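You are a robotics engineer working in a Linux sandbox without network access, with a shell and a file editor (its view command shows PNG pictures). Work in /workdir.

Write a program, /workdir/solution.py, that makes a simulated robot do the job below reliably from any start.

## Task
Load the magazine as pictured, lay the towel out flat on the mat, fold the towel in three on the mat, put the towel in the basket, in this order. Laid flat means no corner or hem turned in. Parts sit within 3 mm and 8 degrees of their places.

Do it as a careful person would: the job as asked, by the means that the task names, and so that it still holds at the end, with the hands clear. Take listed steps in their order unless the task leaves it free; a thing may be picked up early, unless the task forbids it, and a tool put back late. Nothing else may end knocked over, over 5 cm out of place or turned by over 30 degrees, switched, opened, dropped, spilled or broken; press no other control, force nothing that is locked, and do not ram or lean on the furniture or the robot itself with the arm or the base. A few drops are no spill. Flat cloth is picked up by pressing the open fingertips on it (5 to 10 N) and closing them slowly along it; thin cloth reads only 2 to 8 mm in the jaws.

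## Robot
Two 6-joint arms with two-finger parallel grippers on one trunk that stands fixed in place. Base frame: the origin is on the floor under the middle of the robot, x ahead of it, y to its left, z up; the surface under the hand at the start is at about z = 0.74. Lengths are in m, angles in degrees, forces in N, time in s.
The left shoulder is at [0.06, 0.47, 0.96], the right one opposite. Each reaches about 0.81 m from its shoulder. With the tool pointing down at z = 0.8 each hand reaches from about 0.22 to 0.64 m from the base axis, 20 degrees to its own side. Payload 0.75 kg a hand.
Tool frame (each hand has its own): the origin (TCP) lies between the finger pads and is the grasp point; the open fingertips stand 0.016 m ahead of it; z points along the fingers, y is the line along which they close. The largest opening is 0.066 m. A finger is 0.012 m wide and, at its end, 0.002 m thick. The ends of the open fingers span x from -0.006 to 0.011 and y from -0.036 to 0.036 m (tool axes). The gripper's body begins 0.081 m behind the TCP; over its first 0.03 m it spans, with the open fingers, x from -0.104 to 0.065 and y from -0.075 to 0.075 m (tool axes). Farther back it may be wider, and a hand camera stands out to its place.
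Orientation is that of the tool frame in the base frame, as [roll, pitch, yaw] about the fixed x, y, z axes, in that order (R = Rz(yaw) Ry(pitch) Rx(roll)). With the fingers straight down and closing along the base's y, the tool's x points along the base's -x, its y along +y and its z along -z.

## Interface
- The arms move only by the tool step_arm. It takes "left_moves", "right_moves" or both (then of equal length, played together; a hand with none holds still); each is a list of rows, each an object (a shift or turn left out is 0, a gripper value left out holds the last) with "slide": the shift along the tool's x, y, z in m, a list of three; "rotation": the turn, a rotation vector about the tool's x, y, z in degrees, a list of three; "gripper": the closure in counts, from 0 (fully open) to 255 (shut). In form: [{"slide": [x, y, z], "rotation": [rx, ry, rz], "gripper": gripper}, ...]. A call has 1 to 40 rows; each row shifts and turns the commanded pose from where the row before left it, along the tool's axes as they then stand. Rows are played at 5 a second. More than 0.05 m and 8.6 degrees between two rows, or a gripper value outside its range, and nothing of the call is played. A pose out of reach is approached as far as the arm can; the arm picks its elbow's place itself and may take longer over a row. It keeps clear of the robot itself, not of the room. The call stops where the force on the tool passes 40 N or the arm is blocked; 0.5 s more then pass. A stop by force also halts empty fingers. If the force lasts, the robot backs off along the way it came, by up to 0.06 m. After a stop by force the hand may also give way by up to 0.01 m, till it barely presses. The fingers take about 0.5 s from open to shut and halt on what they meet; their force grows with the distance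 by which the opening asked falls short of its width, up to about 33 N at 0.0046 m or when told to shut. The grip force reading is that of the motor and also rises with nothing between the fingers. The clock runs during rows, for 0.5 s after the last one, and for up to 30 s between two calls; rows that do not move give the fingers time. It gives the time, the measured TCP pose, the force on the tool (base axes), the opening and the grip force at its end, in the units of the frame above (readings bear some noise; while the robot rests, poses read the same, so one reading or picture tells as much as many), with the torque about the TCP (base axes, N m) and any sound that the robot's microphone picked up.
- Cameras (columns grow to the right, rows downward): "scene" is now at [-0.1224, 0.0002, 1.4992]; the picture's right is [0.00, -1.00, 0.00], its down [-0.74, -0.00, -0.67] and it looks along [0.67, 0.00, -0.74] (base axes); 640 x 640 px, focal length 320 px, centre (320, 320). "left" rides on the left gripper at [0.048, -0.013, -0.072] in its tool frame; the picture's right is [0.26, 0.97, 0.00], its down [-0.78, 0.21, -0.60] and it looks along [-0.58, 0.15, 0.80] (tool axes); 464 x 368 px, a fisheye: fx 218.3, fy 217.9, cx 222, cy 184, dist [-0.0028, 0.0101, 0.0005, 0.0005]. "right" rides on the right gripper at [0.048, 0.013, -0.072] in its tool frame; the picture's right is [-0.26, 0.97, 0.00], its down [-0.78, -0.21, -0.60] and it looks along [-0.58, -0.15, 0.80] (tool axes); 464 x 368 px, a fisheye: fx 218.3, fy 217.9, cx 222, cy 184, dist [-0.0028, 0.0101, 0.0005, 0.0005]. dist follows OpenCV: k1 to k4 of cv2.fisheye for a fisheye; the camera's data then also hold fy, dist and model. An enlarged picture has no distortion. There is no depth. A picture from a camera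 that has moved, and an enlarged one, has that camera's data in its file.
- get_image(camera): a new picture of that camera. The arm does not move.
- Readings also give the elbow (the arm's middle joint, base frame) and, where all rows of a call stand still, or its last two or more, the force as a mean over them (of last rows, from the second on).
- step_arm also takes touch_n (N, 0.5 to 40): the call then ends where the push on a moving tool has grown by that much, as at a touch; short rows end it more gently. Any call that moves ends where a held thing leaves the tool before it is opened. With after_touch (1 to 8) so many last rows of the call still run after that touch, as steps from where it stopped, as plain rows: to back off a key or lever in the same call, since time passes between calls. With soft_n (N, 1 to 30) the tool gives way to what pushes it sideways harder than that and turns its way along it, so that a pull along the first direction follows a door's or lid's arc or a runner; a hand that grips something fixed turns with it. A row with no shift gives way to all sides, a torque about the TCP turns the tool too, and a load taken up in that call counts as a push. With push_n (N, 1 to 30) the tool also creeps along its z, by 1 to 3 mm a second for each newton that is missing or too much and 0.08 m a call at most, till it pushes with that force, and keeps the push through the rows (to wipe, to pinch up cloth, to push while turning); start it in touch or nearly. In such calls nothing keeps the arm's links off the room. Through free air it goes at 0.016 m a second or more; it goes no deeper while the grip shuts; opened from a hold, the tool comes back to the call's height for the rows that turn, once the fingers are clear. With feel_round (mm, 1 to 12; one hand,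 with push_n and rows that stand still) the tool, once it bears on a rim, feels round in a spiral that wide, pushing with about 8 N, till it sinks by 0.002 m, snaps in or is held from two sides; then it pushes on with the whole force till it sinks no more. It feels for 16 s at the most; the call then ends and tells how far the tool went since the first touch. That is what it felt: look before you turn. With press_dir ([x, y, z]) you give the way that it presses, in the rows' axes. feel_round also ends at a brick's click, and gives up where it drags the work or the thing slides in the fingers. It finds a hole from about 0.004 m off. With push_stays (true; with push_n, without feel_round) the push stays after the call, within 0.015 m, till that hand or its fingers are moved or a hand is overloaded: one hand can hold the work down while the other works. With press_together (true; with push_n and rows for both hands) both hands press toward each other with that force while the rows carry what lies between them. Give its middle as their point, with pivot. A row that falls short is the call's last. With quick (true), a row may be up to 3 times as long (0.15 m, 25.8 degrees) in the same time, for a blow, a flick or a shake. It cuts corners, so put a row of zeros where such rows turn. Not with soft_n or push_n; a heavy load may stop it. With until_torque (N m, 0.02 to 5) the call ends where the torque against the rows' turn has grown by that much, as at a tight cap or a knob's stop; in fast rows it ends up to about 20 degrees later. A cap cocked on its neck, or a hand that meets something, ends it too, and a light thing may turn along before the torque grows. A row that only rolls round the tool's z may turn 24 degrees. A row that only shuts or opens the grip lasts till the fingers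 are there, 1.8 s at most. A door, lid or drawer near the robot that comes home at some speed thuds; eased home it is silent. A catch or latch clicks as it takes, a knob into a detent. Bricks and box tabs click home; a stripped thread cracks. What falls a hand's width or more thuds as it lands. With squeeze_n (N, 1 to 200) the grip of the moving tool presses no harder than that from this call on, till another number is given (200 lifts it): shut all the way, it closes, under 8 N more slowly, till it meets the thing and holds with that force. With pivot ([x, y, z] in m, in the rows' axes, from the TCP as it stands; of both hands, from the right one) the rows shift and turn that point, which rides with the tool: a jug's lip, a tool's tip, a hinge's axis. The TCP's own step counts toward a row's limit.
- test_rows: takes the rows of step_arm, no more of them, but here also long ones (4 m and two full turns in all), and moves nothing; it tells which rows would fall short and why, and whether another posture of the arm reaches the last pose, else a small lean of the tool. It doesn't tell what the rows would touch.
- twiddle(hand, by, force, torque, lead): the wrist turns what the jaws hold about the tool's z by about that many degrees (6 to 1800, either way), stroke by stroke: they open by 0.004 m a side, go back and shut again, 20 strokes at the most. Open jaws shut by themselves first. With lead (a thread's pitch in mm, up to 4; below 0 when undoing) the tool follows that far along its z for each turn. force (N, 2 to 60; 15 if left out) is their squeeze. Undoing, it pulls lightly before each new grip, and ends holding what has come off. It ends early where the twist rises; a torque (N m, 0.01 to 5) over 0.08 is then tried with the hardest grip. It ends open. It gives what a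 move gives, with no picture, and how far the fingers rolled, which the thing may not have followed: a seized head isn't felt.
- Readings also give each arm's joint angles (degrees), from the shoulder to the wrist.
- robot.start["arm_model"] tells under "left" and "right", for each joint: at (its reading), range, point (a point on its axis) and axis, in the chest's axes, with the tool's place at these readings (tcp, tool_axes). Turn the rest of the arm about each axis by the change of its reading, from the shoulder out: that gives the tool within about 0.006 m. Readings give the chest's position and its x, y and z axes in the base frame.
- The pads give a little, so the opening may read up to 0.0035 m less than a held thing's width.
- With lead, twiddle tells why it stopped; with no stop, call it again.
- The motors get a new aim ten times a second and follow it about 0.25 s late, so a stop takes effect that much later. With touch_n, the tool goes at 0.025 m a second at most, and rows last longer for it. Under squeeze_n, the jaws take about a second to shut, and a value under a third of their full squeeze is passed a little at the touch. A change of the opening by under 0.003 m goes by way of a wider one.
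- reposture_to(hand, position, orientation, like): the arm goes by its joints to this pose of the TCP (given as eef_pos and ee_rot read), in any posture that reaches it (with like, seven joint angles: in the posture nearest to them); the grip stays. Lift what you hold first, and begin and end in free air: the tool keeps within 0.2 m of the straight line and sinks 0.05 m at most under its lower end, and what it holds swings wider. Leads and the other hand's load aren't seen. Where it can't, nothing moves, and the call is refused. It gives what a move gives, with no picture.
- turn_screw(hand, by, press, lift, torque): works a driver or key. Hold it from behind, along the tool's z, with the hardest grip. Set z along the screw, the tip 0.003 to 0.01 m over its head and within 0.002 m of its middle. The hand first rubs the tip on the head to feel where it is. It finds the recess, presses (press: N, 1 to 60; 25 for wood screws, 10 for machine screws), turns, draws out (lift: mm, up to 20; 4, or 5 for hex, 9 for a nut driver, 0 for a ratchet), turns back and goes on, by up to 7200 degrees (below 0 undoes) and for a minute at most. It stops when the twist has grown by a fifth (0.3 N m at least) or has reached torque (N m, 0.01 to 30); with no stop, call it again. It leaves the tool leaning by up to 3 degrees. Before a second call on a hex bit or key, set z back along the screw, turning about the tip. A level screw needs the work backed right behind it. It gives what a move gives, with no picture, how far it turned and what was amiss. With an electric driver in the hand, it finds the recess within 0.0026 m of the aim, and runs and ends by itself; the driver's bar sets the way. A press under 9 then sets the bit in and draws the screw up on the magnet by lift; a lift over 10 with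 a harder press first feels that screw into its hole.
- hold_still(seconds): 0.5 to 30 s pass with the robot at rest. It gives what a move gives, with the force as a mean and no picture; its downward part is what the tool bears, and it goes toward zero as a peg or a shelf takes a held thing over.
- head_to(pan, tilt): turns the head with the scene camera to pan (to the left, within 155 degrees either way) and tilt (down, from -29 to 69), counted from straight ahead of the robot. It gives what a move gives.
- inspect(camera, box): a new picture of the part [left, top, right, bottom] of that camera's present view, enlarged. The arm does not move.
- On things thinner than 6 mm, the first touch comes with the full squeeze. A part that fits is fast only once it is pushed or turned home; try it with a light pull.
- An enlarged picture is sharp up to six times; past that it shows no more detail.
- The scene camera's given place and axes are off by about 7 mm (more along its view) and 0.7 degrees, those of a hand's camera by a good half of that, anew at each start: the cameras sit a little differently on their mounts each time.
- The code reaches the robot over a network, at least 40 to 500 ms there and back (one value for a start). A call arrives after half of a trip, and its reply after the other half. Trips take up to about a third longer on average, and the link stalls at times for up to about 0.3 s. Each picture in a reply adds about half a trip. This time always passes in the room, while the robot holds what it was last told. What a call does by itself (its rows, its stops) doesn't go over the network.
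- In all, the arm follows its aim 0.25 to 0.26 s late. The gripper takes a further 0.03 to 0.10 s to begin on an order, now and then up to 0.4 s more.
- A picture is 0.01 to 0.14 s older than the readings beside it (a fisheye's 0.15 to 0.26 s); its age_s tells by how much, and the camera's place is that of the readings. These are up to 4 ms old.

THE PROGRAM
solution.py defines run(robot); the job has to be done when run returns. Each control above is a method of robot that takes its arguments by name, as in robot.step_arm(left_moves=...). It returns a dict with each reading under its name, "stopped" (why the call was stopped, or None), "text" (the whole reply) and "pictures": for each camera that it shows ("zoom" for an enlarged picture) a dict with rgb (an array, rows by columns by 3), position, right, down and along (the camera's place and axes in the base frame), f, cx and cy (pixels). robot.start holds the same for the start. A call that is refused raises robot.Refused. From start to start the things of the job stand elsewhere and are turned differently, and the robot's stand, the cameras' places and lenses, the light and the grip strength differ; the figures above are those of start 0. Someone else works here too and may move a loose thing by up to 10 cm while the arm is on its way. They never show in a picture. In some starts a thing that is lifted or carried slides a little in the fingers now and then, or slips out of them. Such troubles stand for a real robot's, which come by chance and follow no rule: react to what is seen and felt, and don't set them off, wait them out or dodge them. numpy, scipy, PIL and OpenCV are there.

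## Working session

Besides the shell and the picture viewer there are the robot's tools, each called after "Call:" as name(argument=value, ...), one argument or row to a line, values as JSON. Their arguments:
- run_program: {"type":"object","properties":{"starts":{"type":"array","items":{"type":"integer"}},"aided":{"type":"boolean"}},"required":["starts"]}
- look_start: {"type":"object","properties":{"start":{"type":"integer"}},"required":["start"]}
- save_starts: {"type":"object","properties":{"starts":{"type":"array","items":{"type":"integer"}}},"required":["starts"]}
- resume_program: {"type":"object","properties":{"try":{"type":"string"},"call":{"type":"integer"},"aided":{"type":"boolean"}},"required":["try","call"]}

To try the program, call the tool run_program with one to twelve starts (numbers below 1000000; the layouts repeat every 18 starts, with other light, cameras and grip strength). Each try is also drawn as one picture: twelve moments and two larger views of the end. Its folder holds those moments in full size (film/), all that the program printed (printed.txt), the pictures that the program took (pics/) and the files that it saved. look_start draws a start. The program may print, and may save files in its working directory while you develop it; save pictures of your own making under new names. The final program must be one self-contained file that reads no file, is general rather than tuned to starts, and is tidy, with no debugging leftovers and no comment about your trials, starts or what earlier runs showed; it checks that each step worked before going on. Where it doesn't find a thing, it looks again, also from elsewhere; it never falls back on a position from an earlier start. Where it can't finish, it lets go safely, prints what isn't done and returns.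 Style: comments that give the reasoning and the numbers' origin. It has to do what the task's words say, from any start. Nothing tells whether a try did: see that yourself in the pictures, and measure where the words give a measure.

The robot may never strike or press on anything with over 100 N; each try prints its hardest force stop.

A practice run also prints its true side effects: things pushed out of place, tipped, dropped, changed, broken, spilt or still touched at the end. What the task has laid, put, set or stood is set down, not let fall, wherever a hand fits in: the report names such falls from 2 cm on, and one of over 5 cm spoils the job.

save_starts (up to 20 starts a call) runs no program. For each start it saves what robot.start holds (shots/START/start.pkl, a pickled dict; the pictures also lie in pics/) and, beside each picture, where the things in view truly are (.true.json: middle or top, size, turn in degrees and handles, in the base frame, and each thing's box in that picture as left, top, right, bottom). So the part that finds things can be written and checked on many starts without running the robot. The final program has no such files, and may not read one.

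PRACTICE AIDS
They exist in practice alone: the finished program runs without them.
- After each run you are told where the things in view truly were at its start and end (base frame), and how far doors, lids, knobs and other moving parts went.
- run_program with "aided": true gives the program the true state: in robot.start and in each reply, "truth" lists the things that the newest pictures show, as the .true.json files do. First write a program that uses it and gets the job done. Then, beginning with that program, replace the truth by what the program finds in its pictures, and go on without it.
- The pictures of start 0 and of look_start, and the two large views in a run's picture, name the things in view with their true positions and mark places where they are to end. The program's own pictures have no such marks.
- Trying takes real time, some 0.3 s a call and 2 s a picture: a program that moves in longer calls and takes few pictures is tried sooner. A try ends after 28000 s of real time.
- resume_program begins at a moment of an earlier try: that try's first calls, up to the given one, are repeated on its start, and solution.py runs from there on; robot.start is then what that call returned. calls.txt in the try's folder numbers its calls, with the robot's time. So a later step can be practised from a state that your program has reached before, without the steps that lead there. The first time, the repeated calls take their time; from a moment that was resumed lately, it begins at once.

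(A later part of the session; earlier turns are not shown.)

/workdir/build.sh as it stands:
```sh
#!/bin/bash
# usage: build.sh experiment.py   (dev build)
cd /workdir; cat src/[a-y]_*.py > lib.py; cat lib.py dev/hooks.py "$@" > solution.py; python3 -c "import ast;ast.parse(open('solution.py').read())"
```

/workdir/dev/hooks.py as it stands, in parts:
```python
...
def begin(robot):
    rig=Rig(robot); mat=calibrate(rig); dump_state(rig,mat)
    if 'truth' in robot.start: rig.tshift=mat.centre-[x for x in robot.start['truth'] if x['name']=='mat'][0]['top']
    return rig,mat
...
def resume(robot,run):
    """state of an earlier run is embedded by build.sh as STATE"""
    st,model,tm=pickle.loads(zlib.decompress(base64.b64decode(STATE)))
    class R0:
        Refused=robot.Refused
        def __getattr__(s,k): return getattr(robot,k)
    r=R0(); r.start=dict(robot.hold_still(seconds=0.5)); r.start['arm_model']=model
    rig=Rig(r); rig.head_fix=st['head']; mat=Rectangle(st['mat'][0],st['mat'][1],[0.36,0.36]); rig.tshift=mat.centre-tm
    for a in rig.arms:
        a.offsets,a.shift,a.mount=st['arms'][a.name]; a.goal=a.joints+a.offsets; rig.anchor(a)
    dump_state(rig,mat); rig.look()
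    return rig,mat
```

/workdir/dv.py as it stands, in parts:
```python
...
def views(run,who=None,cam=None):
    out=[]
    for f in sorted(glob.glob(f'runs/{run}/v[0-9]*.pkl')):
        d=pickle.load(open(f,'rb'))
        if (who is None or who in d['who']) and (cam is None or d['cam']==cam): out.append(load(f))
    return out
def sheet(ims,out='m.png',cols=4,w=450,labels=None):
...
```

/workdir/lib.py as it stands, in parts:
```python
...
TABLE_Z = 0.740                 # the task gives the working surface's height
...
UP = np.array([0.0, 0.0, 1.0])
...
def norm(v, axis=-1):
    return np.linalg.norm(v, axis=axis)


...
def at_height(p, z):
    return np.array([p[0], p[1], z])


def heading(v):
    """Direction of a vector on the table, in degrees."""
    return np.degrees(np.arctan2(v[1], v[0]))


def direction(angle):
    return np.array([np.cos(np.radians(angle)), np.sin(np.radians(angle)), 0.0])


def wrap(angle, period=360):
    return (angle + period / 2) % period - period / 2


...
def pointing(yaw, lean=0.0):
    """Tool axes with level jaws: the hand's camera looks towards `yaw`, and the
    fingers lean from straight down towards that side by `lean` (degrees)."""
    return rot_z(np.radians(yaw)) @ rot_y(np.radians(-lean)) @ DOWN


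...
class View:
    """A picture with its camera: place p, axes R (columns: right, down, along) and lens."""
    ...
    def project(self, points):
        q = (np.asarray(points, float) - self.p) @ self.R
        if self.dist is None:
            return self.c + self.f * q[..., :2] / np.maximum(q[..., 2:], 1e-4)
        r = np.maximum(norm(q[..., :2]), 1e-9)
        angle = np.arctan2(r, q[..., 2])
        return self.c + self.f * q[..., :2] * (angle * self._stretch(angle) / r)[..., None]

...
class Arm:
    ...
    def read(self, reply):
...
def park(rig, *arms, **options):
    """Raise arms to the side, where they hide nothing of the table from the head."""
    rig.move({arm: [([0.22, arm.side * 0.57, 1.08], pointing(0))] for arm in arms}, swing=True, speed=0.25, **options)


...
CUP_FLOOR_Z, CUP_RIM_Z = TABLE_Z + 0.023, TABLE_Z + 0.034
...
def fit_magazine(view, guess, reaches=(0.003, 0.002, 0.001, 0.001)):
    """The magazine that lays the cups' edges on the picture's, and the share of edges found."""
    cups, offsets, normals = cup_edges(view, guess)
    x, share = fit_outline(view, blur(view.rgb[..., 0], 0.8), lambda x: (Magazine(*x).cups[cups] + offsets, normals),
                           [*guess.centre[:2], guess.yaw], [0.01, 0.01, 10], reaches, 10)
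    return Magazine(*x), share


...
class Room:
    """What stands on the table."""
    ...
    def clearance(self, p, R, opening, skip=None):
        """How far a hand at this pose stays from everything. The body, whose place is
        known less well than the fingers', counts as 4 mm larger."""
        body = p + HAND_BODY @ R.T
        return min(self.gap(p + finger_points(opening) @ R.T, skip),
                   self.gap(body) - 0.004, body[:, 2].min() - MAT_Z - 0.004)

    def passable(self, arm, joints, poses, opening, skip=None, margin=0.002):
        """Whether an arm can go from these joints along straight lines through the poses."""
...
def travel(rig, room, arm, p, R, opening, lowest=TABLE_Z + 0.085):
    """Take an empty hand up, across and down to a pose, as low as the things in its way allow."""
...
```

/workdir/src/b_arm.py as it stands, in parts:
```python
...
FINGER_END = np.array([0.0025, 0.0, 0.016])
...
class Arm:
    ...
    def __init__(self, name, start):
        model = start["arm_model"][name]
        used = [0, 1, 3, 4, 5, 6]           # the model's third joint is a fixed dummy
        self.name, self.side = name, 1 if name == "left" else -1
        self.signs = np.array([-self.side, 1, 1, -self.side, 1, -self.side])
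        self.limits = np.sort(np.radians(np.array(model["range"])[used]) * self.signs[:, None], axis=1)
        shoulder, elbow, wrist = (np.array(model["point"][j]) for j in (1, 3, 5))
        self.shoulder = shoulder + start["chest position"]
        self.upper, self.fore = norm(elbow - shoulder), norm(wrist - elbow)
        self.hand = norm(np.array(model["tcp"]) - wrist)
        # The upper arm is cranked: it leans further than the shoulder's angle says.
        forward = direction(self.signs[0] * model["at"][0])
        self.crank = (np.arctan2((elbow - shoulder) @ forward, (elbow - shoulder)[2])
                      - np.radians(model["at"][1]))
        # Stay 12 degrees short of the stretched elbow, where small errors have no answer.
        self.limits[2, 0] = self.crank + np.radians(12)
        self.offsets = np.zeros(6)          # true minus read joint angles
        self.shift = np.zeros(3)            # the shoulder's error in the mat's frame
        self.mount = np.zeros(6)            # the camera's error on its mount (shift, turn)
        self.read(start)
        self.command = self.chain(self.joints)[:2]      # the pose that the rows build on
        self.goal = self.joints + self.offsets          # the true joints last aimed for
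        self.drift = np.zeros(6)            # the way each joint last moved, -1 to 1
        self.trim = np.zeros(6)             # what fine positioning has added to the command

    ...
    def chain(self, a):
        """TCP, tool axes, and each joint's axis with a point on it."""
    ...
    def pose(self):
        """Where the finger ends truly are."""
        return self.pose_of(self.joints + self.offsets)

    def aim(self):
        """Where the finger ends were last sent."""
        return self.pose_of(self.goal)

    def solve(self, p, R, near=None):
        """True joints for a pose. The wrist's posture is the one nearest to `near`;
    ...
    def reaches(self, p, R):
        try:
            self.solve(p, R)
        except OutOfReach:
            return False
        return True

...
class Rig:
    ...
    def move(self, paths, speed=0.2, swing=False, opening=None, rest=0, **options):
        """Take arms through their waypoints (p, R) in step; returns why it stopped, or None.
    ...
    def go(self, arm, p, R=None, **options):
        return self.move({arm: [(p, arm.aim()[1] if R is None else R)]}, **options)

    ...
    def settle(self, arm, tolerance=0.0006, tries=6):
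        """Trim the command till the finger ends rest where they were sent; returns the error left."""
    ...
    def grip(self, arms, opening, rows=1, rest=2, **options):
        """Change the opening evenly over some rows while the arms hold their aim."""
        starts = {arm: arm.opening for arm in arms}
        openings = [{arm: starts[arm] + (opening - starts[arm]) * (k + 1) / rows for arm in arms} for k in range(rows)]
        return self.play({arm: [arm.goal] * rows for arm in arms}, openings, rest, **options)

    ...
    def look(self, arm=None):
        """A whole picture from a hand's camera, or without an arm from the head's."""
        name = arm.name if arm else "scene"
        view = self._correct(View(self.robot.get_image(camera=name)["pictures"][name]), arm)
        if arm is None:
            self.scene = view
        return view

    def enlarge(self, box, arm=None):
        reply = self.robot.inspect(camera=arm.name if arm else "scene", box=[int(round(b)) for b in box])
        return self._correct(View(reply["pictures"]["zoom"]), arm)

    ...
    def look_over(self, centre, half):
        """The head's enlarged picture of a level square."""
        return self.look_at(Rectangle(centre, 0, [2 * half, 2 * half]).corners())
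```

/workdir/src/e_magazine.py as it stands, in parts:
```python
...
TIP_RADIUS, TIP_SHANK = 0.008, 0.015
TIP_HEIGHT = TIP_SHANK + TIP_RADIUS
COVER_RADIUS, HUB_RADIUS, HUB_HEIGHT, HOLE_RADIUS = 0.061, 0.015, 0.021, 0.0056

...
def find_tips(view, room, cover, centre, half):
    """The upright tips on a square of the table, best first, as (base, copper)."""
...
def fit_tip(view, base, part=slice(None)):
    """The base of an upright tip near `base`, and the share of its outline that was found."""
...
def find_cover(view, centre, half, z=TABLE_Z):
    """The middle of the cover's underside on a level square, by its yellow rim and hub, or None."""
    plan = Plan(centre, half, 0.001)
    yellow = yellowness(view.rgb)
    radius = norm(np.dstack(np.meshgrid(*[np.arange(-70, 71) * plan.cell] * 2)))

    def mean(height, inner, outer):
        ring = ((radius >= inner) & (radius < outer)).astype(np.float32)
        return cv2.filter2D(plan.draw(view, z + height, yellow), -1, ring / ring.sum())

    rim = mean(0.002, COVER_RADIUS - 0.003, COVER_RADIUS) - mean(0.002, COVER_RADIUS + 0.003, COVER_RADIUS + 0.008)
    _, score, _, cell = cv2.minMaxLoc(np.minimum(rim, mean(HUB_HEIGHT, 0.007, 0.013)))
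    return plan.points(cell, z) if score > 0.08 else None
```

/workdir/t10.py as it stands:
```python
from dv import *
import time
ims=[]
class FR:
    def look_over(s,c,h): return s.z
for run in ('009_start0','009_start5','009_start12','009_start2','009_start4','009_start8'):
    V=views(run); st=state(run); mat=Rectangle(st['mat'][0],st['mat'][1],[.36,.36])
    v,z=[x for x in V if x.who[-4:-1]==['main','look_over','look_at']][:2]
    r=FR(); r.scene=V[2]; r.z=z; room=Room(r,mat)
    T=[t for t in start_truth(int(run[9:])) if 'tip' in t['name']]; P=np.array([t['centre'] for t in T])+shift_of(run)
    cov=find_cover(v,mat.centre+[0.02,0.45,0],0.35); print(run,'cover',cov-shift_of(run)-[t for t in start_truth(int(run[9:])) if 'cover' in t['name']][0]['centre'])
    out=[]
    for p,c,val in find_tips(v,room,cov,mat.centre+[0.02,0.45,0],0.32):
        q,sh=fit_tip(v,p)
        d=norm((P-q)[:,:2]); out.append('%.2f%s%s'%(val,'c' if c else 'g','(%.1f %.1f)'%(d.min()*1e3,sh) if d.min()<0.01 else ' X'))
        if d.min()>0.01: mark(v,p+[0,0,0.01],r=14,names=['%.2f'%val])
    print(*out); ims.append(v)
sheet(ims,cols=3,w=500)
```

View /workdir/m.png

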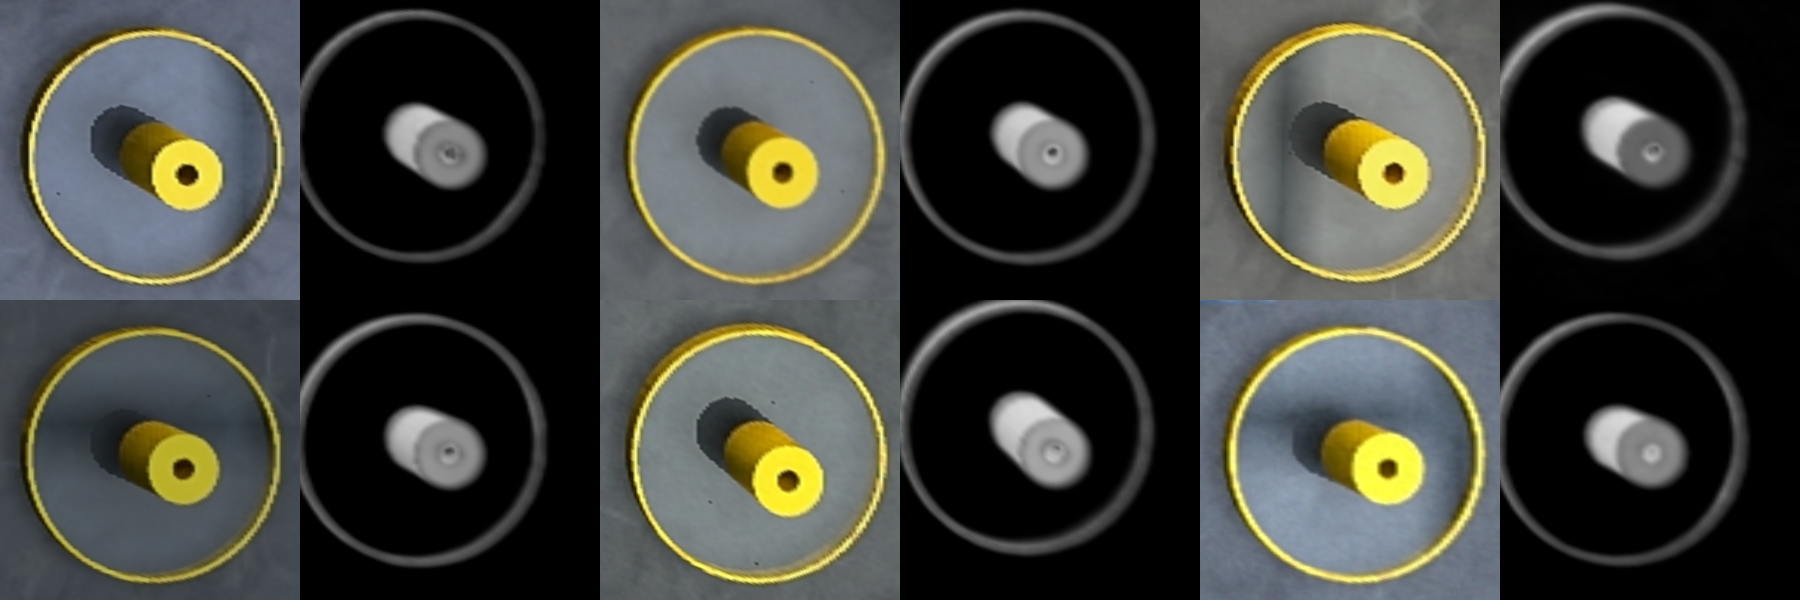

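```bash
cd /workdir && python3 - <<'E'
s=open('src/e_magazine.py').read()
s=s.replace("0.061, 0.015, 0.021, 0.0056","0.062, 0.0172, 0.020, 0.0057")
s=s.replace("rim = mean(0.002, COVER_RADIUS - 0.003, COVER_RADIUS) - mean(0.002, COVER_RADIUS + 0.003, COVER_RADIUS + 0.008)","rim = mean(0.003, COVER_RADIUS - 0.0015, COVER_RADIUS + 0.0015) - mean(0.003, COVER_RADIUS + 0.005, COVER_RADIUS + 0.008)")
open('src/e_magazine.py','w').write(s)
E
./build.sh; python3 t10.py
```

```text
009_start0 cover [ 0.     0.002 -0.01 ]
1.00c(0.6 0.6) 1.00c(1.9 0.6) 1.00c(2.3 0.6) 1.00c(1.7 0.6) 1.00c(2.8 0.7) 0.98g(1.5 0.9) 0.97g(2.1 0.8) 0.96g(0.6 0.8) 0.95g(2.1 0.9) 0.92g(2.1 0.8)
009_start5 cover [ 0.001  0.002 -0.01 ]
1.00c(2.2 0.5) 1.00c(2.3 0.5) 1.00c(1.9 0.5) 1.00c(2.5 0.5) 1.00c(1.9 0.5) 0.97g(2.9 0.7) 0.96g(1.9 0.7) 0.95g(1.8 0.7) 0.92g(3.0 0.6) 0.90g(1.9 0.6)
009_start12 cover [ 0.001  0.    -0.01 ]
1.00c(3.0 0.6) 1.00c(2.8 0.7) 1.00c(3.8 0.6) 1.00c(3.9 0.6) 1.00c(3.7 0.6) 0.93g(2.1 0.6) 0.92g(2.0 0.7) 0.91g(2.0 0.7) 0.91g(2.2 0.7) 0.91g(2.5 0.7) 0.71g X
009_start2 cover [-0.001  0.002 -0.01 ]
1.00c(1.0 0.6) 1.00c(0.5 0.5) 1.00c(0.9 0.5) 1.00c(1.7 0.5) 1.00c(2.3 0.6) 0.96g(0.9 0.6) 0.95g(1.4 0.7) 0.93g(1.7 0.7) 0.92g(1.1 0.7) 0.79g(1.3 0.7)
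009_start4 cover [ 0.002  0.001 -0.01 ]
1.00c(2.4 0.5) 1.00c(3.2 0.6) 1.00c(2.6 0.7) 1.00c(3.4 0.5) 1.00c(2.3 0.5) 0.94g(2.6 0.8) 0.94g(2.4 0.8) 0.93g(2.5 0.8) 0.92g(2.9 0.7) 0.87g(2.4 0.8)
009_start8 cover [ 0.     0.001 -0.01 ]
1.00c(2.1 0.4) 1.00c(2.0 0.5) 1.00c(1.2 0.5) 1.00c(1.7 0.4) 1.00c(1.7 0.5) 0.93g(2.0 0.8) 0.92g(1.3 0.7) 0.90g(3.0 0.7) 0.87g(0.8 0.8) 0.83g(2.2 0.8)
```

```bash
cd /workdir && cat >> src/e_magazine.py <<'E'


# Heights of a carried tip's foot: 1 cm over the standing tips, and 7 mm over those in their cups.
CARRY_LOW, CARRY_HIGH = TABLE_Z + TIP_HEIGHT + 0.010, CUP_FLOOR_Z + TIP_HEIGHT + 0.007
TIP_OPENING = 2 * TIP_RADIUS + 0.014
YAWS = np.arange(-150, 91, 15)      # what the left wrist reaches all over its side


def grip_height(lean):
    """How far above its foot a tip is held: as low as lets the fingers' lower corners
    stay over the cup's rim while the foot is 2 mm from the floor."""
    return CUP_RIM_Z - CUP_FLOOR_Z - 0.001 + 0.006 * abs(np.sin(np.radians(lean)))


def carrying(magazine, start, cup, yaws, lean):
    """The hand's poses that carry a tip from the table to over a cup: low, so that it has
    little way to fall, and round the pin."""
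    centre = magazine.centre
    distance, first = norm((start - centre)[:2]), heading(start - centre)
    swing = wrap(heading(cup - centre) - first)
    feet = [at_height(start, max(start[2] + 0.015, CARRY_LOW))]
    if distance > 0.12:
        feet.append(at_height(centre + 0.11 * direction(first), CARRY_LOW))
    feet.append(at_height(centre + min(distance, 0.09) * direction(first), CARRY_HIGH))
    if abs(swing) > 60:
        feet.append(at_height(centre + 0.055 * direction(first + swing / 2), CARRY_HIGH))
    feet = np.array(feet + [at_height(cup, CARRY_HIGH)])
    way = np.r_[0, np.cumsum(norm(np.diff(feet, axis=0)) + 1e-6)]
    return [(foot + grip_height(lean) * UP, pointing(np.interp(gone, [0, way[-1]], yaws), lean))
            for foot, gone in zip(feet, way)]


def plan_tip(room, arm, start, cup):
    """The hand's yaws at the tip and at the cup, and its lean, which has to be the same at
    both; None if there are none. Upright fingers that face away from the shoulder are best."""
    def yaws_at(foot, lean, opening):
        p, outward = foot + grip_height(lean) * UP, heading(foot - arm.shoulder)
        found = []
        for yaw in YAWS:
            R = pointing(yaw, lean)
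            if all(arm.reaches(p + step, R) for step in (0.008 * direction(outward), 0.04 * UP)):
                free = room.clearance(p, R, opening, skip=start)
                if free > 0.002:
                    found.append((abs(wrap(yaw - outward)) + 8000 * max(0.008 - free, 0), yaw))
        return found

    for lean in sorted(range(-24, 37, 4), key=abs):
        places = yaws_at(cup, lean, 2 * TIP_RADIUS + 0.005)
        picks = yaws_at(start, lean, TIP_OPENING) if places else []
        pairs = sorted((cost + other + abs(pick - place) / 2, pick, place) for cost, pick in picks for other, place in places)
        for _, *yaws in pairs[:8]:
            joints = arm.solve(start + grip_height(lean) * UP, pointing(yaws[0], lean))
            if room.passable(arm, joints, carrying(room.magazine, start, cup, yaws, lean), 2 * TIP_RADIUS, skip=start):
                return yaws, lean
    return None


def close_up(rig, arm, point, radius):
    """A hand's enlarged picture of the space around a point."""
    p, R = arm.pose()
    camera = rig.cameras[arm]
    middle = camera.project(R.T @ (point - p))
    half = min(camera.f[0] * radius / norm(R.T @ (point - p) - camera.p), 150)
    middle = np.clip(middle, half, np.array(camera.rgb.shape[1::-1]) - half)
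    return rig.enlarge([*(middle - half), *(middle + half)], arm)
E
python3 - <<'E'
s=open('/workdir/src/e_magazine.py').read()
a=s.index('def close_up'); s=s[:a].rstrip()+'\n'; open('/workdir/src/e_magazine.py','w').write(s)
s=open('/workdir/src/b_arm.py').read()
s=s.replace('''        self.command = self.chain(self.joints)[:2]      # the pose that the rows build on
''','''        self.camera = View(start["pictures"][name])     # the hand's camera in the tool's axes
        self.camera.p = self.tcp[1].T @ (self.camera.p - self.tcp[0]) - FINGER_END
        self.camera.R = self.tcp[1].T @ self.camera.R
        self.command = self.chain(self.joints)[:2]      # the pose that the rows build on
''')
s=s.rstrip()+'''

    def close_up(self, arm, point, radius):
        """A hand's enlarged picture of the space around a point."""
        p, R = arm.pose()
        point = R.T @ (point - p)
        half = min(arm.camera.f[0] * radius / norm(point - arm.camera.p), 150)
        centre = np.clip(arm.camera.project(point), half, np.array(arm.camera.rgb.shape[1::-1]) - half)
        return self.enlarge([*(centre - half), *(centre + half)], arm)
'''
open('/workdir/src/b_arm.py','w').write(s)
s=open('/workdir/dev/hooks.py').read()
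s=s.replace("r.start['arm_model']=model\n","r.start['arm_model']=model\n    r.start['pictures']={n:robot.get_image(camera=n)['pictures'][n] for n in ('left','right')}\n")
open('/workdir/dev/hooks.py','w').write(s)
E
cat > dev/e14.py <<'E'
def mm(x): return (np.asarray(x)*1e3).round(1)
def true_tip(rig,p):
    T=[np.array(t['centre'])+rig.tshift for t in rig.truth if 'tip' in t['name']]
    return min(T,key=lambda q:norm((q-p)[:2]))
def main(robot):
    rig,mat=begin(robot); arm=rig.left; rig.look(); room=Room(rig,mat); mag=room.magazine
    area=mat.centre+[0.02,0.45,0]; v=rig.look_over(area,0.3); cover=find_cover(v,area,0.35)
    tips=find_tips(v,room,cover,area,0.32); print('call',rig.robot.n,len(tips))
    loose=[(p,c) for p,c,s in tips if c][:5]+[(p,c) for p,c,s in tips if not c][:5]; placed=[]
    free=sorted(range(10),key=lambda k:(mag.blue[k],-norm(mag.cups[k]-arm.shoulder)))
    for k in free:
        room.posts=[(p,TIP_RADIUS,p[2]+TIP_HEIGHT) for p in [q for q,c in loose]+placed]+[(cover,HUB_RADIUS,0.76),(cover,0.063,0.746)]
        for i,(p,c) in enumerate(loose):
            plan=plan_tip(room,arm,p,mag.cups[k]) if c!=mag.blue[k] else None
            if plan: break
        else: print('no plan',k); continue
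        del loose[i]; yaws,lean=plan; h=grip_height(lean)*UP; R=pointing(yaws[0],lean)
        travel(rig,room,arm,p+0.036*UP,R,0.044); rig.grip([arm],0.044,rest=1)
        v=rig.close_up(arm,p+0.01*UP,0.03); f=find_tips(v,room,cover,p,0.012)
        if not f: print('gone'); continue
        q,sh=fit_tip(v,f[0][0])
        rig.go(arm,q+h+0.016*UP,speed=0.06,opening=TIP_OPENING); rig.go(arm,q+h,speed=0.05); e1=rig.settle(arm,0.001)
        P,Q=arm.pose(); held=Q.T@(q-P); held[1]=0
        rig.grip([arm],0.0,rest=3); w=arm.opening
        path=carrying(mag,q,mag.cups[k],yaws,lean)
        rig.move({arm:path[:1]},speed=0.08,rest=1); P,Q=arm.pose(); rig.close_up(arm,P+Q@held+0.01*UP,0.03)
        st=rig.move({arm:path[1:]},speed=0.15,rest=1); P,Q=arm.pose(); rig.close_up(arm,P+Q@held+0.01*UP,0.03)
        v=rig.close_up(arm,mag.centre,0.07); m,msh=fit_magazine(v,mag); cup=m.cups[k]
        rig.go(arm,at_height(cup,CUP_RIM_Z+0.003)-Q@held,speed=0.05); e2=rig.settle(arm)
        P,Q=arm.pose(); rig.close_up(arm,P+Q@held+0.005*UP,0.03)
        rig.go(arm,cup+0.002*UP-Q@held,speed=0.02); e3=arm.aim()[0]-arm.pose()[0]
        rig.grip([arm],0.022,rest=1); rig.go(arm,arm.aim()[0]+0.03*UP,speed=0.06,rest=1)
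        v=rig.close_up(arm,cup+0.01*UP,0.03); t=true_tip(rig,cup); placed.append(cup)
        print('[%.0f]'%rig.reply['time_s'],k,*yaws,lean,'%.1f'%sh,mm(held),w,'%.2f'%msh,mm(cup-mag.cups[k])[:2],mm(e2),mm(e3),'z',round(t[2],3))
    park(rig,arm); rig.look_over(mag.centre,0.09); print('call',rig.robot.n)
E
./build.sh dev/e14.py
```

```text
(no output)
```

Call:
run_program(
  starts=[0,8,12,10,17,3],
  aided=true,
)

```text
start 0: the program ran to its end; ended at 484 s after 320 calls; force stops 0; side effects: none; picture: runs/014_start0/film.png
truly, at the start (base frame, m): plain weld tip middle [0.448, 0.213, 0.751], turned 18.0 degrees; plain weld tip middle [0.493, 0.367, 0.751], turned -99.0 degrees; plain weld tip middle [0.407, 0.33, 0.751], turned 72.0 degrees; plain weld tip middle [0.455, 0.5, 0.751], turned 86.0 degrees; plain weld tip middle [0.417, 0.292, 0.751], turned 19.0 degrees; coated weld tip middle [0.507, 0.185, 0.751], turned -117.0 degrees; coated weld tip middle [0.344, 0.35, 0.751], turned -109.0 degrees; coated weld tip middle [0.396, 0.485, 0.751], turned -16.0 degrees; coated weld tip middle [0.432, 0.372, 0.751], turned 55.0 degrees; coated weld tip middle [0.478, 0.319, 0.751], turned 169.0 degrees; magazine cover middle [0.62, 0.415, 0.75], turned 9.0 degrees; towel middle [0.464, -0.33, 0.759], its own corners [[0.489, -0.303, 0.741], [0.511, -0.411, 0.741], [0.496, -0.441, 0.748], [0.361, -0.245, 0.741]], 35% lying open; mat top [0.52, -0.025, 0.744], turned -90.0 degrees; basket top [0.672, -0.422, 0.744], turned -93.0 degrees
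truly, at the end (base frame, m): plain weld tip middle [0.634, 0.277, 0.775], turned -53.0 degrees; plain weld tip middle [0.565, 0.298, 0.78], turned -105.0 degrees; plain weld tip middle [0.59, 0.309, 0.775], turned 71.0 degrees; plain weld tip middle [0.545, 0.277, 0.775], turned 72.0 degrees; plain weld tip middle [0.617, 0.3, 0.775], turned 19.0 degrees; coated weld tip middle [0.562, 0.224, 0.775], turned -117.0 degrees; coated weld tip middle [0.59, 0.215, 0.775], turned -80.0 degrees; coated weld tip middle [0.545, 0.248, 0.775], turned -31.0 degrees; coated weld tip middle [0.635, 0.247, 0.775], turned 65.0 degrees; coated weld tip middle [0.617, 0.224, 0.775], turned 169.0 degrees; magazine cover middle [0.62, 0.415, 0.75], turned 9.0 degrees; towel middle [0.464, -0.33, 0.759], its own corners [[0.489, -0.303, 0.741], [0.511, -0.411, 0.741], [0.496, -0.441, 0.748], [0.361, -0.245, 0.741]], 35% lying open; mat top [0.52, -0.025, 0.744], turned -90.0 degrees; basket top [0.672, -0.422, 0.744], turned -93.0 degrees
call 50 10
[145] 0 -75 -150 -8 1.0 [-2.2  0.  10.5] 0.0144 0.34 [-0.2 -1.8] [-0.3 -0.2 -1.7] [-0.3 -0.3 -6.6] z 0.775
  [185] {'stopped': 'stopped in row 4 (left hand): the held thing left the tool; the commanded pose is now the measure
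[186] 1 -30 -30 0 1.0 [0.1 0.  8.9] 0.0144 0.49 [-0.7 -0.2] [0.9 0.4 0.8] [ 0.4  0.6 -3.1] z 0.775
[223] 2 -15 -15 0 1.0 [-0.   0.   9.3] 0.0144 0.42 [-1.1 -0.1] [ 0.8 -1.3  1.9] [ 0.5 -0.4 -2.5] z 0.775
[258] 3 -15 -15 0 0.9 [ 0.6  0.  10.1] 0.0144 0.37 [-1.3 -0. ] [1.2 0.  0.3] [ 2.3 -0.9 -8.5] z 0.78
[295] 4 0 -15 0 0.9 [-0.   0.   9.4] 0.0144 0.30 [-1.2 -0.4] [-0.5 -0.  -1.4] [ 0.8 -0.3 -1.6] z 0.775
[335] 9 -15 0 12 0.8 [ 2.5  0.  11.3] 0.0144 0.47 [-0.8  0.2] [ 0.9 -1.5  3.6] [-0.9 -2.  -8.2] z 0.775
[371] 8 -30 -30 8 0.8 [ 0.9  0.  10.5] 0.0144 0.43 [0.1 0.2] [0.2 0.1 0.9] [ 1.1 -0.  -0.6] z 0.775
  [409] {'stopped': 'stopped in row 4 (left hand): the held thing left the tool; the commanded pose is now the measure
[410] 7 -15 15 0 0.8 [-0.1  0.   8.9] 0.0144 0.33 [-0.5 -0.2] [0.5 0.3 1.1] [ 0.6  0.7 -1.6] z 0.775
[443] 6 -15 -15 0 0.8 [-0.6  0.   9.8] 0.0144 0.29 [-0.5  0.1] [ 0.4 -0.2 -0.4] [-0.1 -0.2 -2.5] z 0.775
[478] 5 0 -15 0 0.8 [ 0.3  0.  10.3] 0.0144 0.22 [-0.6 -0.2] [ 2.7 -0.4  4.4] [ 1.9 -0.3 -0.8] z 0.775
call 320
wall 457

start 8: the program ran to its end; ended at 450 s after 307 calls; force stops 0; side effects: none; picture: runs/014_start8/film.png
truly, at the start (base frame, m): plain weld tip middle [0.367, 0.072, 0.751], turned 4.0 degrees; plain weld tip middle [0.26, 0.442, 0.751], turned 58.0 degrees; plain weld tip middle [0.288, 0.188, 0.751], turned 12.0 degrees; plain weld tip middle [0.293, 0.254, 0.751], turned 110.0 degrees; plain weld tip middle [0.279, 0.098, 0.751], turned 110.0 degrees; coated weld tip middle [0.268, 0.358, 0.751], turned 131.0 degrees; coated weld tip middle [0.434, 0.419, 0.751], turned 133.0 degrees; coated weld tip middle [0.396, 0.156, 0.751], turned -138.0 degrees; coated weld tip middle [0.388, 0.112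, 0.751], turned -144.0 degrees; coated weld tip middle [0.25, 0.145, 0.751], turned -117.0 degrees; magazine cover middle [0.601, 0.309, 0.75], turned -152.0 degrees; towel middle [0.351, -0.501, 0.759], its own corners [[0.407, -0.472, 0.741], [0.331, -0.597, 0.741], [0.306, -0.621, 0.747], [0.32, -0.372, 0.743]], 35% lying open; mat top [0.42, -0.125, 0.744], turned -90.0 degrees; basket top [0.715, -0.447, 0.744], turned -82.0 degrees
truly, at the end (base frame, m): plain weld tip middle [0.535, 0.176, 0.775], turned 19.0 degrees; plain weld tip middle [0.445, 0.176, 0.775], turned 45.0 degrees; plain weld tip middle [0.49, 0.209, 0.775], turned 12.0 degrees; plain weld tip middle [0.462, 0.2, 0.775], turned 140.0 degrees; plain weld tip middle [0.518, 0.2, 0.775], turned 125.0 degrees; coated weld tip middle [0.463, 0.124, 0.775], turned 131.0 degrees; coated weld tip middle [0.49, 0.114, 0.775], turned 132.0 degrees; coated weld tip middle [0.518, 0.124, 0.775], turned -138.0 degrees; coated weld tip middle [0.535, 0.147, 0.775], turned -159.0 degrees; coated weld tip middle [0.445, 0.148, 0.775], turned -136.0 degrees; magazine cover middle [0.601, 0.309, 0.75], turned -152.0 degrees; towel middle [0.351, -0.501, 0.759], its own corners [[0.407, -0.472, 0.741], [0.331, -0.597, 0.741], [0.306, -0.621, 0.747], [0.32, -0.372, 0.743]], 35% lying open; mat top [0.42, -0.125, 0.744], turned -90.0 degrees; basket top [0.715, -0.447, 0.744], turned -82.0 degrees
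call 50 10
[132] 0 -45 -30 0 1.0 [-0.6  0.   9.1] 0.0148 0.54 [-0.5 -2. ] [0.1 0.3 1. ] [-0.4  0.1 -5.1] z 0.775
[164] 1 -60 -45 0 1.0 [0.3 0.  9.7] 0.0148 0.35 [-1. -2.] [ 0.2  0.1 -0.9] [-0.5 -0.2 -3.3] z 0.775
[202] 2 -45 -45 0 1.0 [-0.2  0.  10.1] 0.0148 0.35 [-1.1 -1.4] [ 2.3 -0.1 -0.3] [ 0.8  0.1 -2.4] z 0.775
[231] 3 -45 -15 0 1.0 [-0.1  0.   8.7] 0.0148 0.32 [-0.5 -1.4] [0.2 0.1 0.9] [ 0.9 -0.9 -1.8] z 0.775
[267] 4 -15 -30 0 0.9 [0.1 0.  9.3] 0.0144 0.20 [-0.8 -0.9] [ 0.3 -0.1 -0.3] [ 1.1 -0.5 -1.4] z 0.775
[305] 9 -45 -60 0 0.9 [-0.1  0.  10.4] 0.0148 0.38 [-0.6 -2. ] [ 1.8 -0.3  2.1] [ 1.3 -0.7 -0.3] z 0.775
[342] 8 -45 -45 0 0.8 [-0.2  0.   9.8] 0.0148 0.27 [-0.3 -1.6] [ 0.7  0.5 -0.3] [ 0.1  0.2 -1.2] z 0.775
  [378] {'stopped': 'stopped in row 4 (left hand): the held thing left the tool; the commanded pose is now the measure
[379] 7 -15 -15 0 0.9 [0.5 0.  9.8] 0.0148 0.28 [-0.2 -1. ] [ 0.2  1.6 -0.7] [ 0.3  1.3 -0.9] z 0.775
[414] 6 -30 -30 0 0.8 [-0.4  0.   9.5] 0.0148 0.24 [-0.6 -1.1] [0.8 0.4 1.5] [ 0.5  0.6 -1.8] z 0.775
[444] 5 -45 -60 0 0.9 [-0.2  0.  10.4] 0.0144 0.18 [-1.1 -0.6] [-0.4  0.3 -0.5] [-0.1  0.3 -7.1] z 0.775
call 307
wall 435

start 12: the program ran to its end; ended at 303 s after 255 calls; force stops 0; side effects: none; picture: runs/014_start12/film.png
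truly, at the start (base frame, m): plain weld tip middle [0.592, 0.374, 0.751], turned -171.0 degrees; plain weld tip middle [0.618, 0.328, 0.751], turned 44.0 degrees; plain weld tip middle [0.461, 0.468, 0.751], turned 170.0 degrees; plain weld tip middle [0.562, 0.465, 0.751], turned 171.0 degrees; plain weld tip middle [0.515, 0.436, 0.751], turned 6.0 degrees; coated weld tip middle [0.436, 0.27, 0.751], turned 121.0 degrees; coated weld tip middle [0.478, 0.231, 0.751], turned -17.0 degrees; coated weld tip middle [0.412, 0.15, 0.751], turned -105.0 degrees; coated weld tip middle [0.428, 0.228, 0.751], turned -52.0 degrees; coated weld tip middle [0.45, 0.352, 0.751], turned -47.0 degrees; magazine cover middle [0.699, 0.447, 0.75], turned -59.0 degrees; towel middle [0.484, -0.377, 0.758], its own corners [[0.477, -0.354, 0.741], [0.525, -0.459, 0.741], [0.521, -0.489, 0.747], [0.403, -0.283, 0.741]], 32% lying open; mat top [0.57, -0.075, 0.744], turned -90.0 degrees; basket top [0.686, -0.462, 0.744], turned -89.0 degrees
truly, at the end (base frame, m): plain weld tip middle [0.667, 0.25, 0.775], turned -171.0 degrees; plain weld tip middle [0.685, 0.227, 0.775], turned 44.0 degrees; plain weld tip middle [0.595, 0.227, 0.775], turned 155.0 degrees; plain weld tip middle [0.612, 0.25, 0.775], turned -129.0 degrees; plain weld tip middle [0.64, 0.259, 0.775], turned 6.0 degrees; coated weld tip middle [0.595, 0.197, 0.775], turned -135.0 degrees; coated weld tip middle [0.64, 0.165, 0.775], turned -17.0 degrees; coated weld tip middle [0.612, 0.174, 0.775], turned -89.0 degrees; coated weld tip middle [0.428, 0.228, 0.751], turned -52.0 degrees; coated weld tip middle [0.669, 0.171, 0.78], turned -77.0 degrees; magazine cover middle [0.699, 0.447, 0.75], turned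 -59.0 degrees; towel middle [0.484, -0.377, 0.758], its own corners [[0.477, -0.354, 0.741], [0.525, -0.459, 0.741], [0.521, -0.489, 0.747], [0.403, -0.283, 0.741]], 32% lying open; mat top [0.57, -0.075, 0.744], turned -90.0 degrees; basket top [0.686, -0.462, 0.744], turned -89.0 degrees
call 50 10
  [105] {'stopped': 'stopped in row 4 (left hand): the held thing left the tool; the commanded pose is now the measure
[106] 0 -15 -15 24 1.0 [ 4.5  0.  11.7] 0.0146 0.28 [ 1.4 -2.2] [0.3 0.  0.5] [-0.4  1.  -2. ] z 0.775
  [128] {'stopped': 'stopped in row 4 (left hand): the held thing left the tool; the commanded pose is now the measure
[129] 1 -15 -15 16 1.0 [ 2.2  0.  10.2] 0.0146 0.33 [ 2.  -1.8] [ 0.3 -0.1  0.6] [ 0.3  1.2 -1.8] z 0.775
  [149] {'stopped': 'stopped in row 4 (left hand): the held thing left the tool; the commanded pose is now the measure
[150] 2 -15 -15 8 1.0 [ 1.8  0.  11.7] 0.0146 0.25 [ 1.7 -1.3] [-0.1  0.3  0.1] [0.3 1.  0.1] z 0.775
[178] 3 0 60 0 1.0 [-0.1  0.  10.1] 0.0146 0.24 [ 1.2 -0.6] [-0.  -0.2 -1.1] [ 0.3  1.  -1.7] z 0.775
[199] 4 0 -15 0 1.0 [-0.1  0.  10. ] 0.0146 0.24 [ 1.4 -2.4] [-0.   0.4  0.7] [ 0.3 -0.  -0.2] z 0.775
no plan 9
[228] 8 -15 -30 24 0.9 [ 5.4  0.  11.1] 0.0146 0.23 [ 0.7 -0.5] [ 0.6 -1.   0.3] [-0.3  0.  -7.9] z 0.78
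[249] 7 -30 -30 20 1.0 [ 4.3  0.  10.4] 0.0146 0.29 [ 0.9 -1.9] [-0.3  0.   0.7] [ 0.6  0.4 -1.5] z 0.775
[274] 6 -45 -30 12 0.9 [ 3.1  0.  10.7] 0.0148 0.20 [ 1.  -2.6] [ 0.5 -0.7 -0.5] [ 1.  -0.2 -0.6] z 0.775
  [297] {'stopped': 'stopped in row 4 (left hand): the held thing left the tool; the commanded pose is now the measure
[298] 5 -15 90 -4 0.8 [-1.   0.   9.5] 0.0146 0.34 [ 1.7 -0.7] [0.1 0.1 0.5] [ 0.9  0.3 -1.1] z 0.775
call 255
wall 358

start 10: the program ran to its end; ended at 418 s after 286 calls; force stops 0; side effects: none; picture: runs/014_start10/film.png
truly, at the start (base frame, m): plain weld tip middle [0.369, 0.321, 0.751], turned -33.0 degrees; plain weld tip middle [0.587, 0.313, 0.751], turned -104.0 degrees; plain weld tip middle [0.284, 0.469, 0.751], turned 72.0 degrees; plain weld tip middle [0.289, 0.221, 0.751], turned 50.0 degrees; plain weld tip middle [0.225, 0.296, 0.751], turned 66.0 degrees; coated weld tip middle [0.328, 0.262, 0.751], turned 10.0 degrees; coated weld tip middle [0.398, 0.192, 0.751], turned -41.0 degrees; coated weld tip middle [0.549, 0.427, 0.751], turned -109.0 degrees; coated weld tip middle [0.381, 0.248, 0.751], turned -47.0 degrees; coated weld tip middle [0.29, 0.184, 0.751], turned -154.0 degrees; magazine cover middle [0.434, 0.442, 0.75], turned 162.0 degrees; towel middle [0.356, -0.396, 0.757], its own corners [[0.355, -0.381, 0.741], [0.355, -0.496, 0.741], [0.334, -0.512, 0.774], [0.327, -0.325, 0.741]], 33% lying open; mat top [0.42, -0.025, 0.744], turned -90.0 degrees; basket top [0.695, -0.384, 0.744], turned -93.0 degrees
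truly, at the end (base frame, m): plain weld tip middle [0.462, 0.3, 0.775], turned -31.0 degrees; plain weld tip middle [0.49, 0.309, 0.775], turned -104.0 degrees; plain weld tip middle [0.446, 0.276, 0.775], turned 43.0 degrees; plain weld tip middle [0.534, 0.277, 0.775], turned 66.0 degrees; plain weld tip middle [0.517, 0.3, 0.775], turned 37.0 degrees; coated weld tip middle [0.443, 0.248, 0.78], turned -8.0 degrees; coated weld tip middle [0.49, 0.215, 0.775], turned -41.0 degrees; coated weld tip middle [0.462, 0.224, 0.775], turned -124.0 degrees; coated weld tip middle [0.532, 0.249, 0.78], turned -66.0 degrees; coated weld tip middle [0.517, 0.224, 0.775], turned 176.0 degrees; magazine cover middle [0.434, 0.442, 0.75], turned 162.0 degrees; towel middle [0.356, -0.396, 0.757], its own corners [[0.355, -0.381, 0.741], [0.355, -0.496, 0.741], [0.334, -0.512, 0.774], [0.327, -0.325, 0.741]], 33% lying open; mat top [0.42, -0.025, 0.744], turned -90.0 degrees; basket top [0.695, -0.384, 0.744], turned -93.0 degrees
call 52 10
[135] 0 -45 -30 0 1.0 [-1.   0.  10.1] 0.0145 0.23 [-0.5 -1.9] [ 0.3 -0.1  0.4] [ 0.8  0.2 -2.3] z 0.775
  [169] {'stopped': 'stopped in row 4 (left hand): the held thing left the tool; the commanded pose is now the measure
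[171] 1 0 -30 -16 0.8 [-3.3  0.  11.4] 0.0146 0.31 [-0.8 -2.7] [-0.  -0.5  0.1] [-0.1 -0.8 -1.7] z 0.775
[202] 2 -15 -15 0 1.0 [0.4 0.  8.8] 0.0146 0.23 [-0.5 -1.7] [-0.2  0.2 -0.2] [-0.2  0.5 -3.2] z 0.775
[232] 3 -15 -15 0 1.0 [-0.5  0.   9.2] 0.0143 0.17 [-0.2 -2.1] [ 0.1 -0.4 -0.6] [ 0.2 -0.3 -2.5] z 0.775
[260] 4 0 -30 0 0.9 [-0.7  0.   9.7] 0.0145 0.15 [-0.1 -1.6] [ 0.5  0.1 -0.2] [ 0.1  0.5 -1.7] z 0.775
  [288] {'stopped': 'stopped in row 4 (left hand): the held thing left the tool; the commanded pose is now the measure
[289] 9 -45 -60 0 0.9 [-0.2  0.   9.5] 0.0146 0.24 [-0.9 -2.4] [-0.3  0.1  0.9] [-2.2  0.5 -7.6] z 0.78
[316] 8 -60 -90 0 1.0 [ 0.5  0.  10.7] 0.0145 0.25 [-1.  -1.6] [0.5 0.1 0.6] [ 0.1  0.2 -1.1] z 0.775
[350] 7 -15 -15 0 0.8 [0.2 0.  9. ] 0.0146 0.21 [-0.7 -1.1] [-0.7 -0.2  1.1] [-0.6  0.4 -2.6] z 0.775
[379] 6 -15 -30 0 0.9 [0.4 0.  9.1] 0.0145 0.20 [-0.1 -0.7] [-0.3 -0.2  0.9] [-0.4  0.9 -2.5] z 0.775
[412] 5 -45 -60 0 1.0 [0.4 0.  9.7] 0.0146 0.18 [ 0.6 -0.7] [-1.4  0.7 -0.8] [-1.9  1.  -9.6] z 0.78
call 286
wall 412

start 17: the program ran to its end; ended at 368 s after 329 calls; force stops 0; side effects: none; picture: runs/014_start17/film.png
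truly, at the start (base frame, m): plain weld tip middle [0.292, 0.269, 0.751], turned -113.0 degrees; plain weld tip middle [0.407, 0.136, 0.751], turned 141.0 degrees; plain weld tip middle [0.25, 0.337, 0.751], turned 139.0 degrees; plain weld tip middle [0.226, 0.111, 0.751], turned -94.0 degrees; plain weld tip middle [0.574, 0.177, 0.751], turned 163.0 degrees; coated weld tip middle [0.336, 0.263, 0.751], turned 178.0 degrees; coated weld tip middle [0.263, 0.171, 0.751], turned 49.0 degrees; coated weld tip middle [0.29, 0.209, 0.751], turned -46.0 degrees; coated weld tip middle [0.528, 0.327, 0.751], turned -6.0 degrees; coated weld tip middle [0.404, 0.195, 0.751], turned 30.0 degrees; magazine cover middle [0.422, 0.467, 0.75], turned -69.0 degrees; towel middle [0.329, -0.49, 0.76], its own corners [[0.324, -0.488, 0.741], [0.338, -0.573, 0.741], [0.339, -0.609, 0.743], [0.281, -0.401, 0.741]], 30% lying open; mat top [0.42, -0.125, 0.744], turned -90.0 degrees; basket top [0.575, -0.555, 0.744], turned -75.0 degrees
truly, at the end (base frame, m): plain weld tip middle [0.49, 0.209, 0.775], turned -84.0 degrees; plain weld tip middle [0.517, 0.2, 0.775], turned 110.0 degrees; plain weld tip middle [0.445, 0.177, 0.775], turned 139.0 degrees; plain weld tip middle [0.534, 0.177, 0.775], turned -49.0 degrees; plain weld tip middle [0.462, 0.2, 0.775], turned 163.0 degrees; coated weld tip middle [0.534, 0.148, 0.775], turned 178.0 degrees; coated weld tip middle [0.462, 0.124, 0.775], turned 50.0 degrees; coated weld tip middle [0.518, 0.124, 0.775], turned -46.0 degrees; coated weld tip middle [0.49, 0.115, 0.775], turned 10.0 degrees; coated weld tip middle [0.445, 0.148, 0.775], turned 15.0 degrees; magazine cover middle [0.422, 0.467, 0.75], turned -69.0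 degrees; towel middle [0.329, -0.49, 0.76], its own corners [[0.324, -0.488, 0.741], [0.338, -0.573, 0.741], [0.339, -0.609, 0.743], [0.281, -0.401, 0.741]], 30% lying open; mat top [0.42, -0.125, 0.744], turned -90.0 degrees; basket top [0.575, -0.555, 0.744], turned -75.0 degrees
call 50 10
[116] 0 0 45 -16 0.8 [-4.   0.  11.4] 0.0143 0.50 [-2.9 -2.3] [0.4 0.3 0. ] [ 0.4 -1.5 -1.2] z 0.775
[143] 1 0 -30 0 1.0 [ 0.6  0.  10.1] 0.0143 0.31 [-3.4  0.9] [-1.1  0.4 -1.1] [-0.6  1.8 -6.7] z 0.775
[170] 2 -45 -15 0 0.9 [ 0.8  0.  10.4] 0.0145 0.37 [-2.9 -1.2] [-1.3  0.   0.6] [-0.1 -0.2 -1.7] z 0.775
[197] 4 -30 -30 -4 0.9 [-1.4  0.   9.2] 0.0145 0.24 [-3.1 -1.2] [-0.3  0.6 -0.6] [-0.8  0.8 -2.7] z 0.775
  [223] {'stopped': 'stopped in row 4 (left hand): the held thing left the tool; the commanded pose is now the measure
[224] 3 -15 -15 4 1.0 [0.7 0.  8.7] 0.0145 0.29 [-3.3 -1.4] [-0.9 -0.2 -0.4] [ 0.3 -0.5 -2.3] z 0.775
[253] 8 -45 -45 0 0.8 [ 3.7  0.  10.9] 0.0145 0.42 [-2.3 -1.3] [-0.1 -0.4 -0. ] [-0.2  0.  -3. ] z 0.775
[281] 9 -45 -45 0 0.9 [0.1 0.  9.9] 0.0145 0.38 [-2.7 -1.3] [1.3 0.6 2.9] [ 0.3 -0.  -1.6] z 0.775
[311] 7 -15 0 0 0.8 [-0.3  0.  10.7] 0.0145 0.23 [-2.7 -1.3] [-0.5  1.  -1.8] [ 0.7 -0.2 -2.8] z 0.775
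[338] 6 -30 -30 0 0.8 [-0.3  0.   9.4] 0.0145 0.28 [-2.7 -0.8] [-1.6  0.7 -1.5] [ 0.3  0.1 -3.2] z 0.775
[363] 5 -30 -45 0 1.0 [0.4 0.  9. ] 0.0145 0.23 [-2.8 -0.7] [-0.4  0.1 -0.1] [ 0.5  0.7 -1.9] z 0.775
call 329
wall 413

start 3: the program ran to its end; ended at 347 s after 284 calls; force stops 0; side effects: none; picture: runs/014_start3/film.png
truly, at the start (base frame, m): plain weld tip middle [0.277, 0.416, 0.751], turned 130.0 degrees; plain weld tip middle [0.435, 0.277, 0.751], turned 61.0 degrees; plain weld tip middle [0.351, 0.239, 0.751], turned 175.0 degrees; plain weld tip middle [0.413, 0.113, 0.751], turned -146.0 degrees; plain weld tip middle [0.443, 0.503, 0.751], turned 48.0 degrees; coated weld tip middle [0.597, 0.302, 0.751], turned -82.0 degrees; coated weld tip middle [0.312, 0.184, 0.751], turned 35.0 degrees; coated weld tip middle [0.333, 0.367, 0.751], turned -130.0 degrees; coated weld tip middle [0.54, 0.347, 0.751], turned -92.0 degrees; coated weld tip middle [0.379, 0.183, 0.751], turned -144.0 degrees; magazine cover middle [0.583, 0.434, 0.75], turned 178.0 degrees; towel middle [0.388, -0.435, 0.759], its own corners [[0.42, -0.399, 0.743], [0.448, -0.516, 0.741], [0.439, -0.53, 0.748], [0.251, -0.4, 0.741]], 36% lying open; mat top [0.47, -0.075, 0.744], turned -90.0 degrees; basket top [0.676, -0.469, 0.744], turned -106.0 degrees
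truly, at the end (base frame, m): plain weld tip middle [0.54, 0.26, 0.775], turned 130.0 degrees; plain weld tip middle [0.568, 0.251, 0.775], turned 61.0 degrees; plain weld tip middle [0.372, 0.331, 0.751], turned 176.0 degrees; plain weld tip middle [0.496, 0.226, 0.775], turned -146.0 degrees; plain weld tip middle [0.512, 0.25, 0.775], turned 34.0 degrees; coated weld tip middle [0.567, 0.174, 0.775], turned -96.0 degrees; coated weld tip middle [0.585, 0.197, 0.775], turned 49.0 degrees; coated weld tip middle [0.512, 0.175, 0.775], turned -130.0 degrees; coated weld tip middle [0.54, 0.165, 0.775], turned -92.0 degrees; coated weld tip middle [0.496, 0.198, 0.775], turned -158.0 degrees; magazine cover middle [0.583, 0.434, 0.75], turned 178.0 degrees; towel middle [0.388, -0.435, 0.759], its own corners [[0.42, -0.399, 0.743], [0.448, -0.516, 0.741], [0.439, -0.53, 0.748], [0.251, -0.4, 0.741]], 36% lying open; mat top [0.47, -0.075, 0.744], turned -90.0 degrees; basket top [0.676, -0.469, 0.744], turned -106.0 degrees
call 50 10
gone
[123] 1 -30 -30 0 1.0 [-0.2  0.   8.5] 0.0144 0.23 [ 0.8 -1.8] [-0.7  0.5 -1.4] [-0.8  1.7 -2.4] z 0.775
[149] 2 -15 -15 0 1.0 [ 0.1  0.  10.7] 0.0144 0.15 [ 1.6 -1.6] [-0.1  0.2  0.7] [ 0.8  1.  -0.4] z 0.775
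[173] 3 0 -15 0 1.0 [-0.3  0.  10.5] 0.0144 0.30 [ 0.6 -3.2] [ 0.2 -0.1  0.2] [ 1.2 -0.3 -1.1] z 0.775
[198] 4 -45 -45 0 1.0 [ 0.1  0.  10. ] 0.0144 0.18 [ 0.4 -2.8] [ 0.1  0.3 -0.1] [-0.7  0.6 -7.4] z 0.775
[227] 9 -45 -30 0 0.8 [-0.2  0.  10.5] 0.0144 0.18 [ 0.6 -1.6] [ 0.4  0.4 -0.2] [-0.   2.1 -2.1] z 0.775
[253] 8 -15 -30 0 0.8 [ 0.6  0.  10.8] 0.0144 0.40 [ 0.8 -3.5] [ 1.1 -0.7  4.5] [ 0.7  0.1 -0.1] z 0.775
[283] 7 -15 -15 0 0.8 [-0.8  0.  11. ] 0.0144 0.34 [ 0.5 -3.1] [ 0.   0.2 -0.8] [ 0.1  0.4 -3.6] z 0.775
[312] 6 -30 -30 0 0.9 [-0.6  0.   9.4] 0.0144 0.25 [ 0.2 -2.5] [-1.5 -0.  -0. ] [ 0.7 -0.2 -1.4] z 0.775
  [341] {'stopped': 'stopped in row 4 (left hand): the held thing left the tool; the commanded pose is now the measure
[342] 5 -45 -60 0 0.8 [-0.4  0.   9.8] 0.0144 0.19 [ 0.4 -2.4] [ 0.  -0.4  0.7] [ 0.1 -0.  -0.9] z 0.775
call 284
wall 387
```

```bash
cd /workdir && python3 - <<'E'
from dv import *
V=views('014_start10','close_up'); print(len(V))
sheet(V[30:36]+V[54:60]+V[6:12],cols=6,w=320)
E
```

```text
60
```

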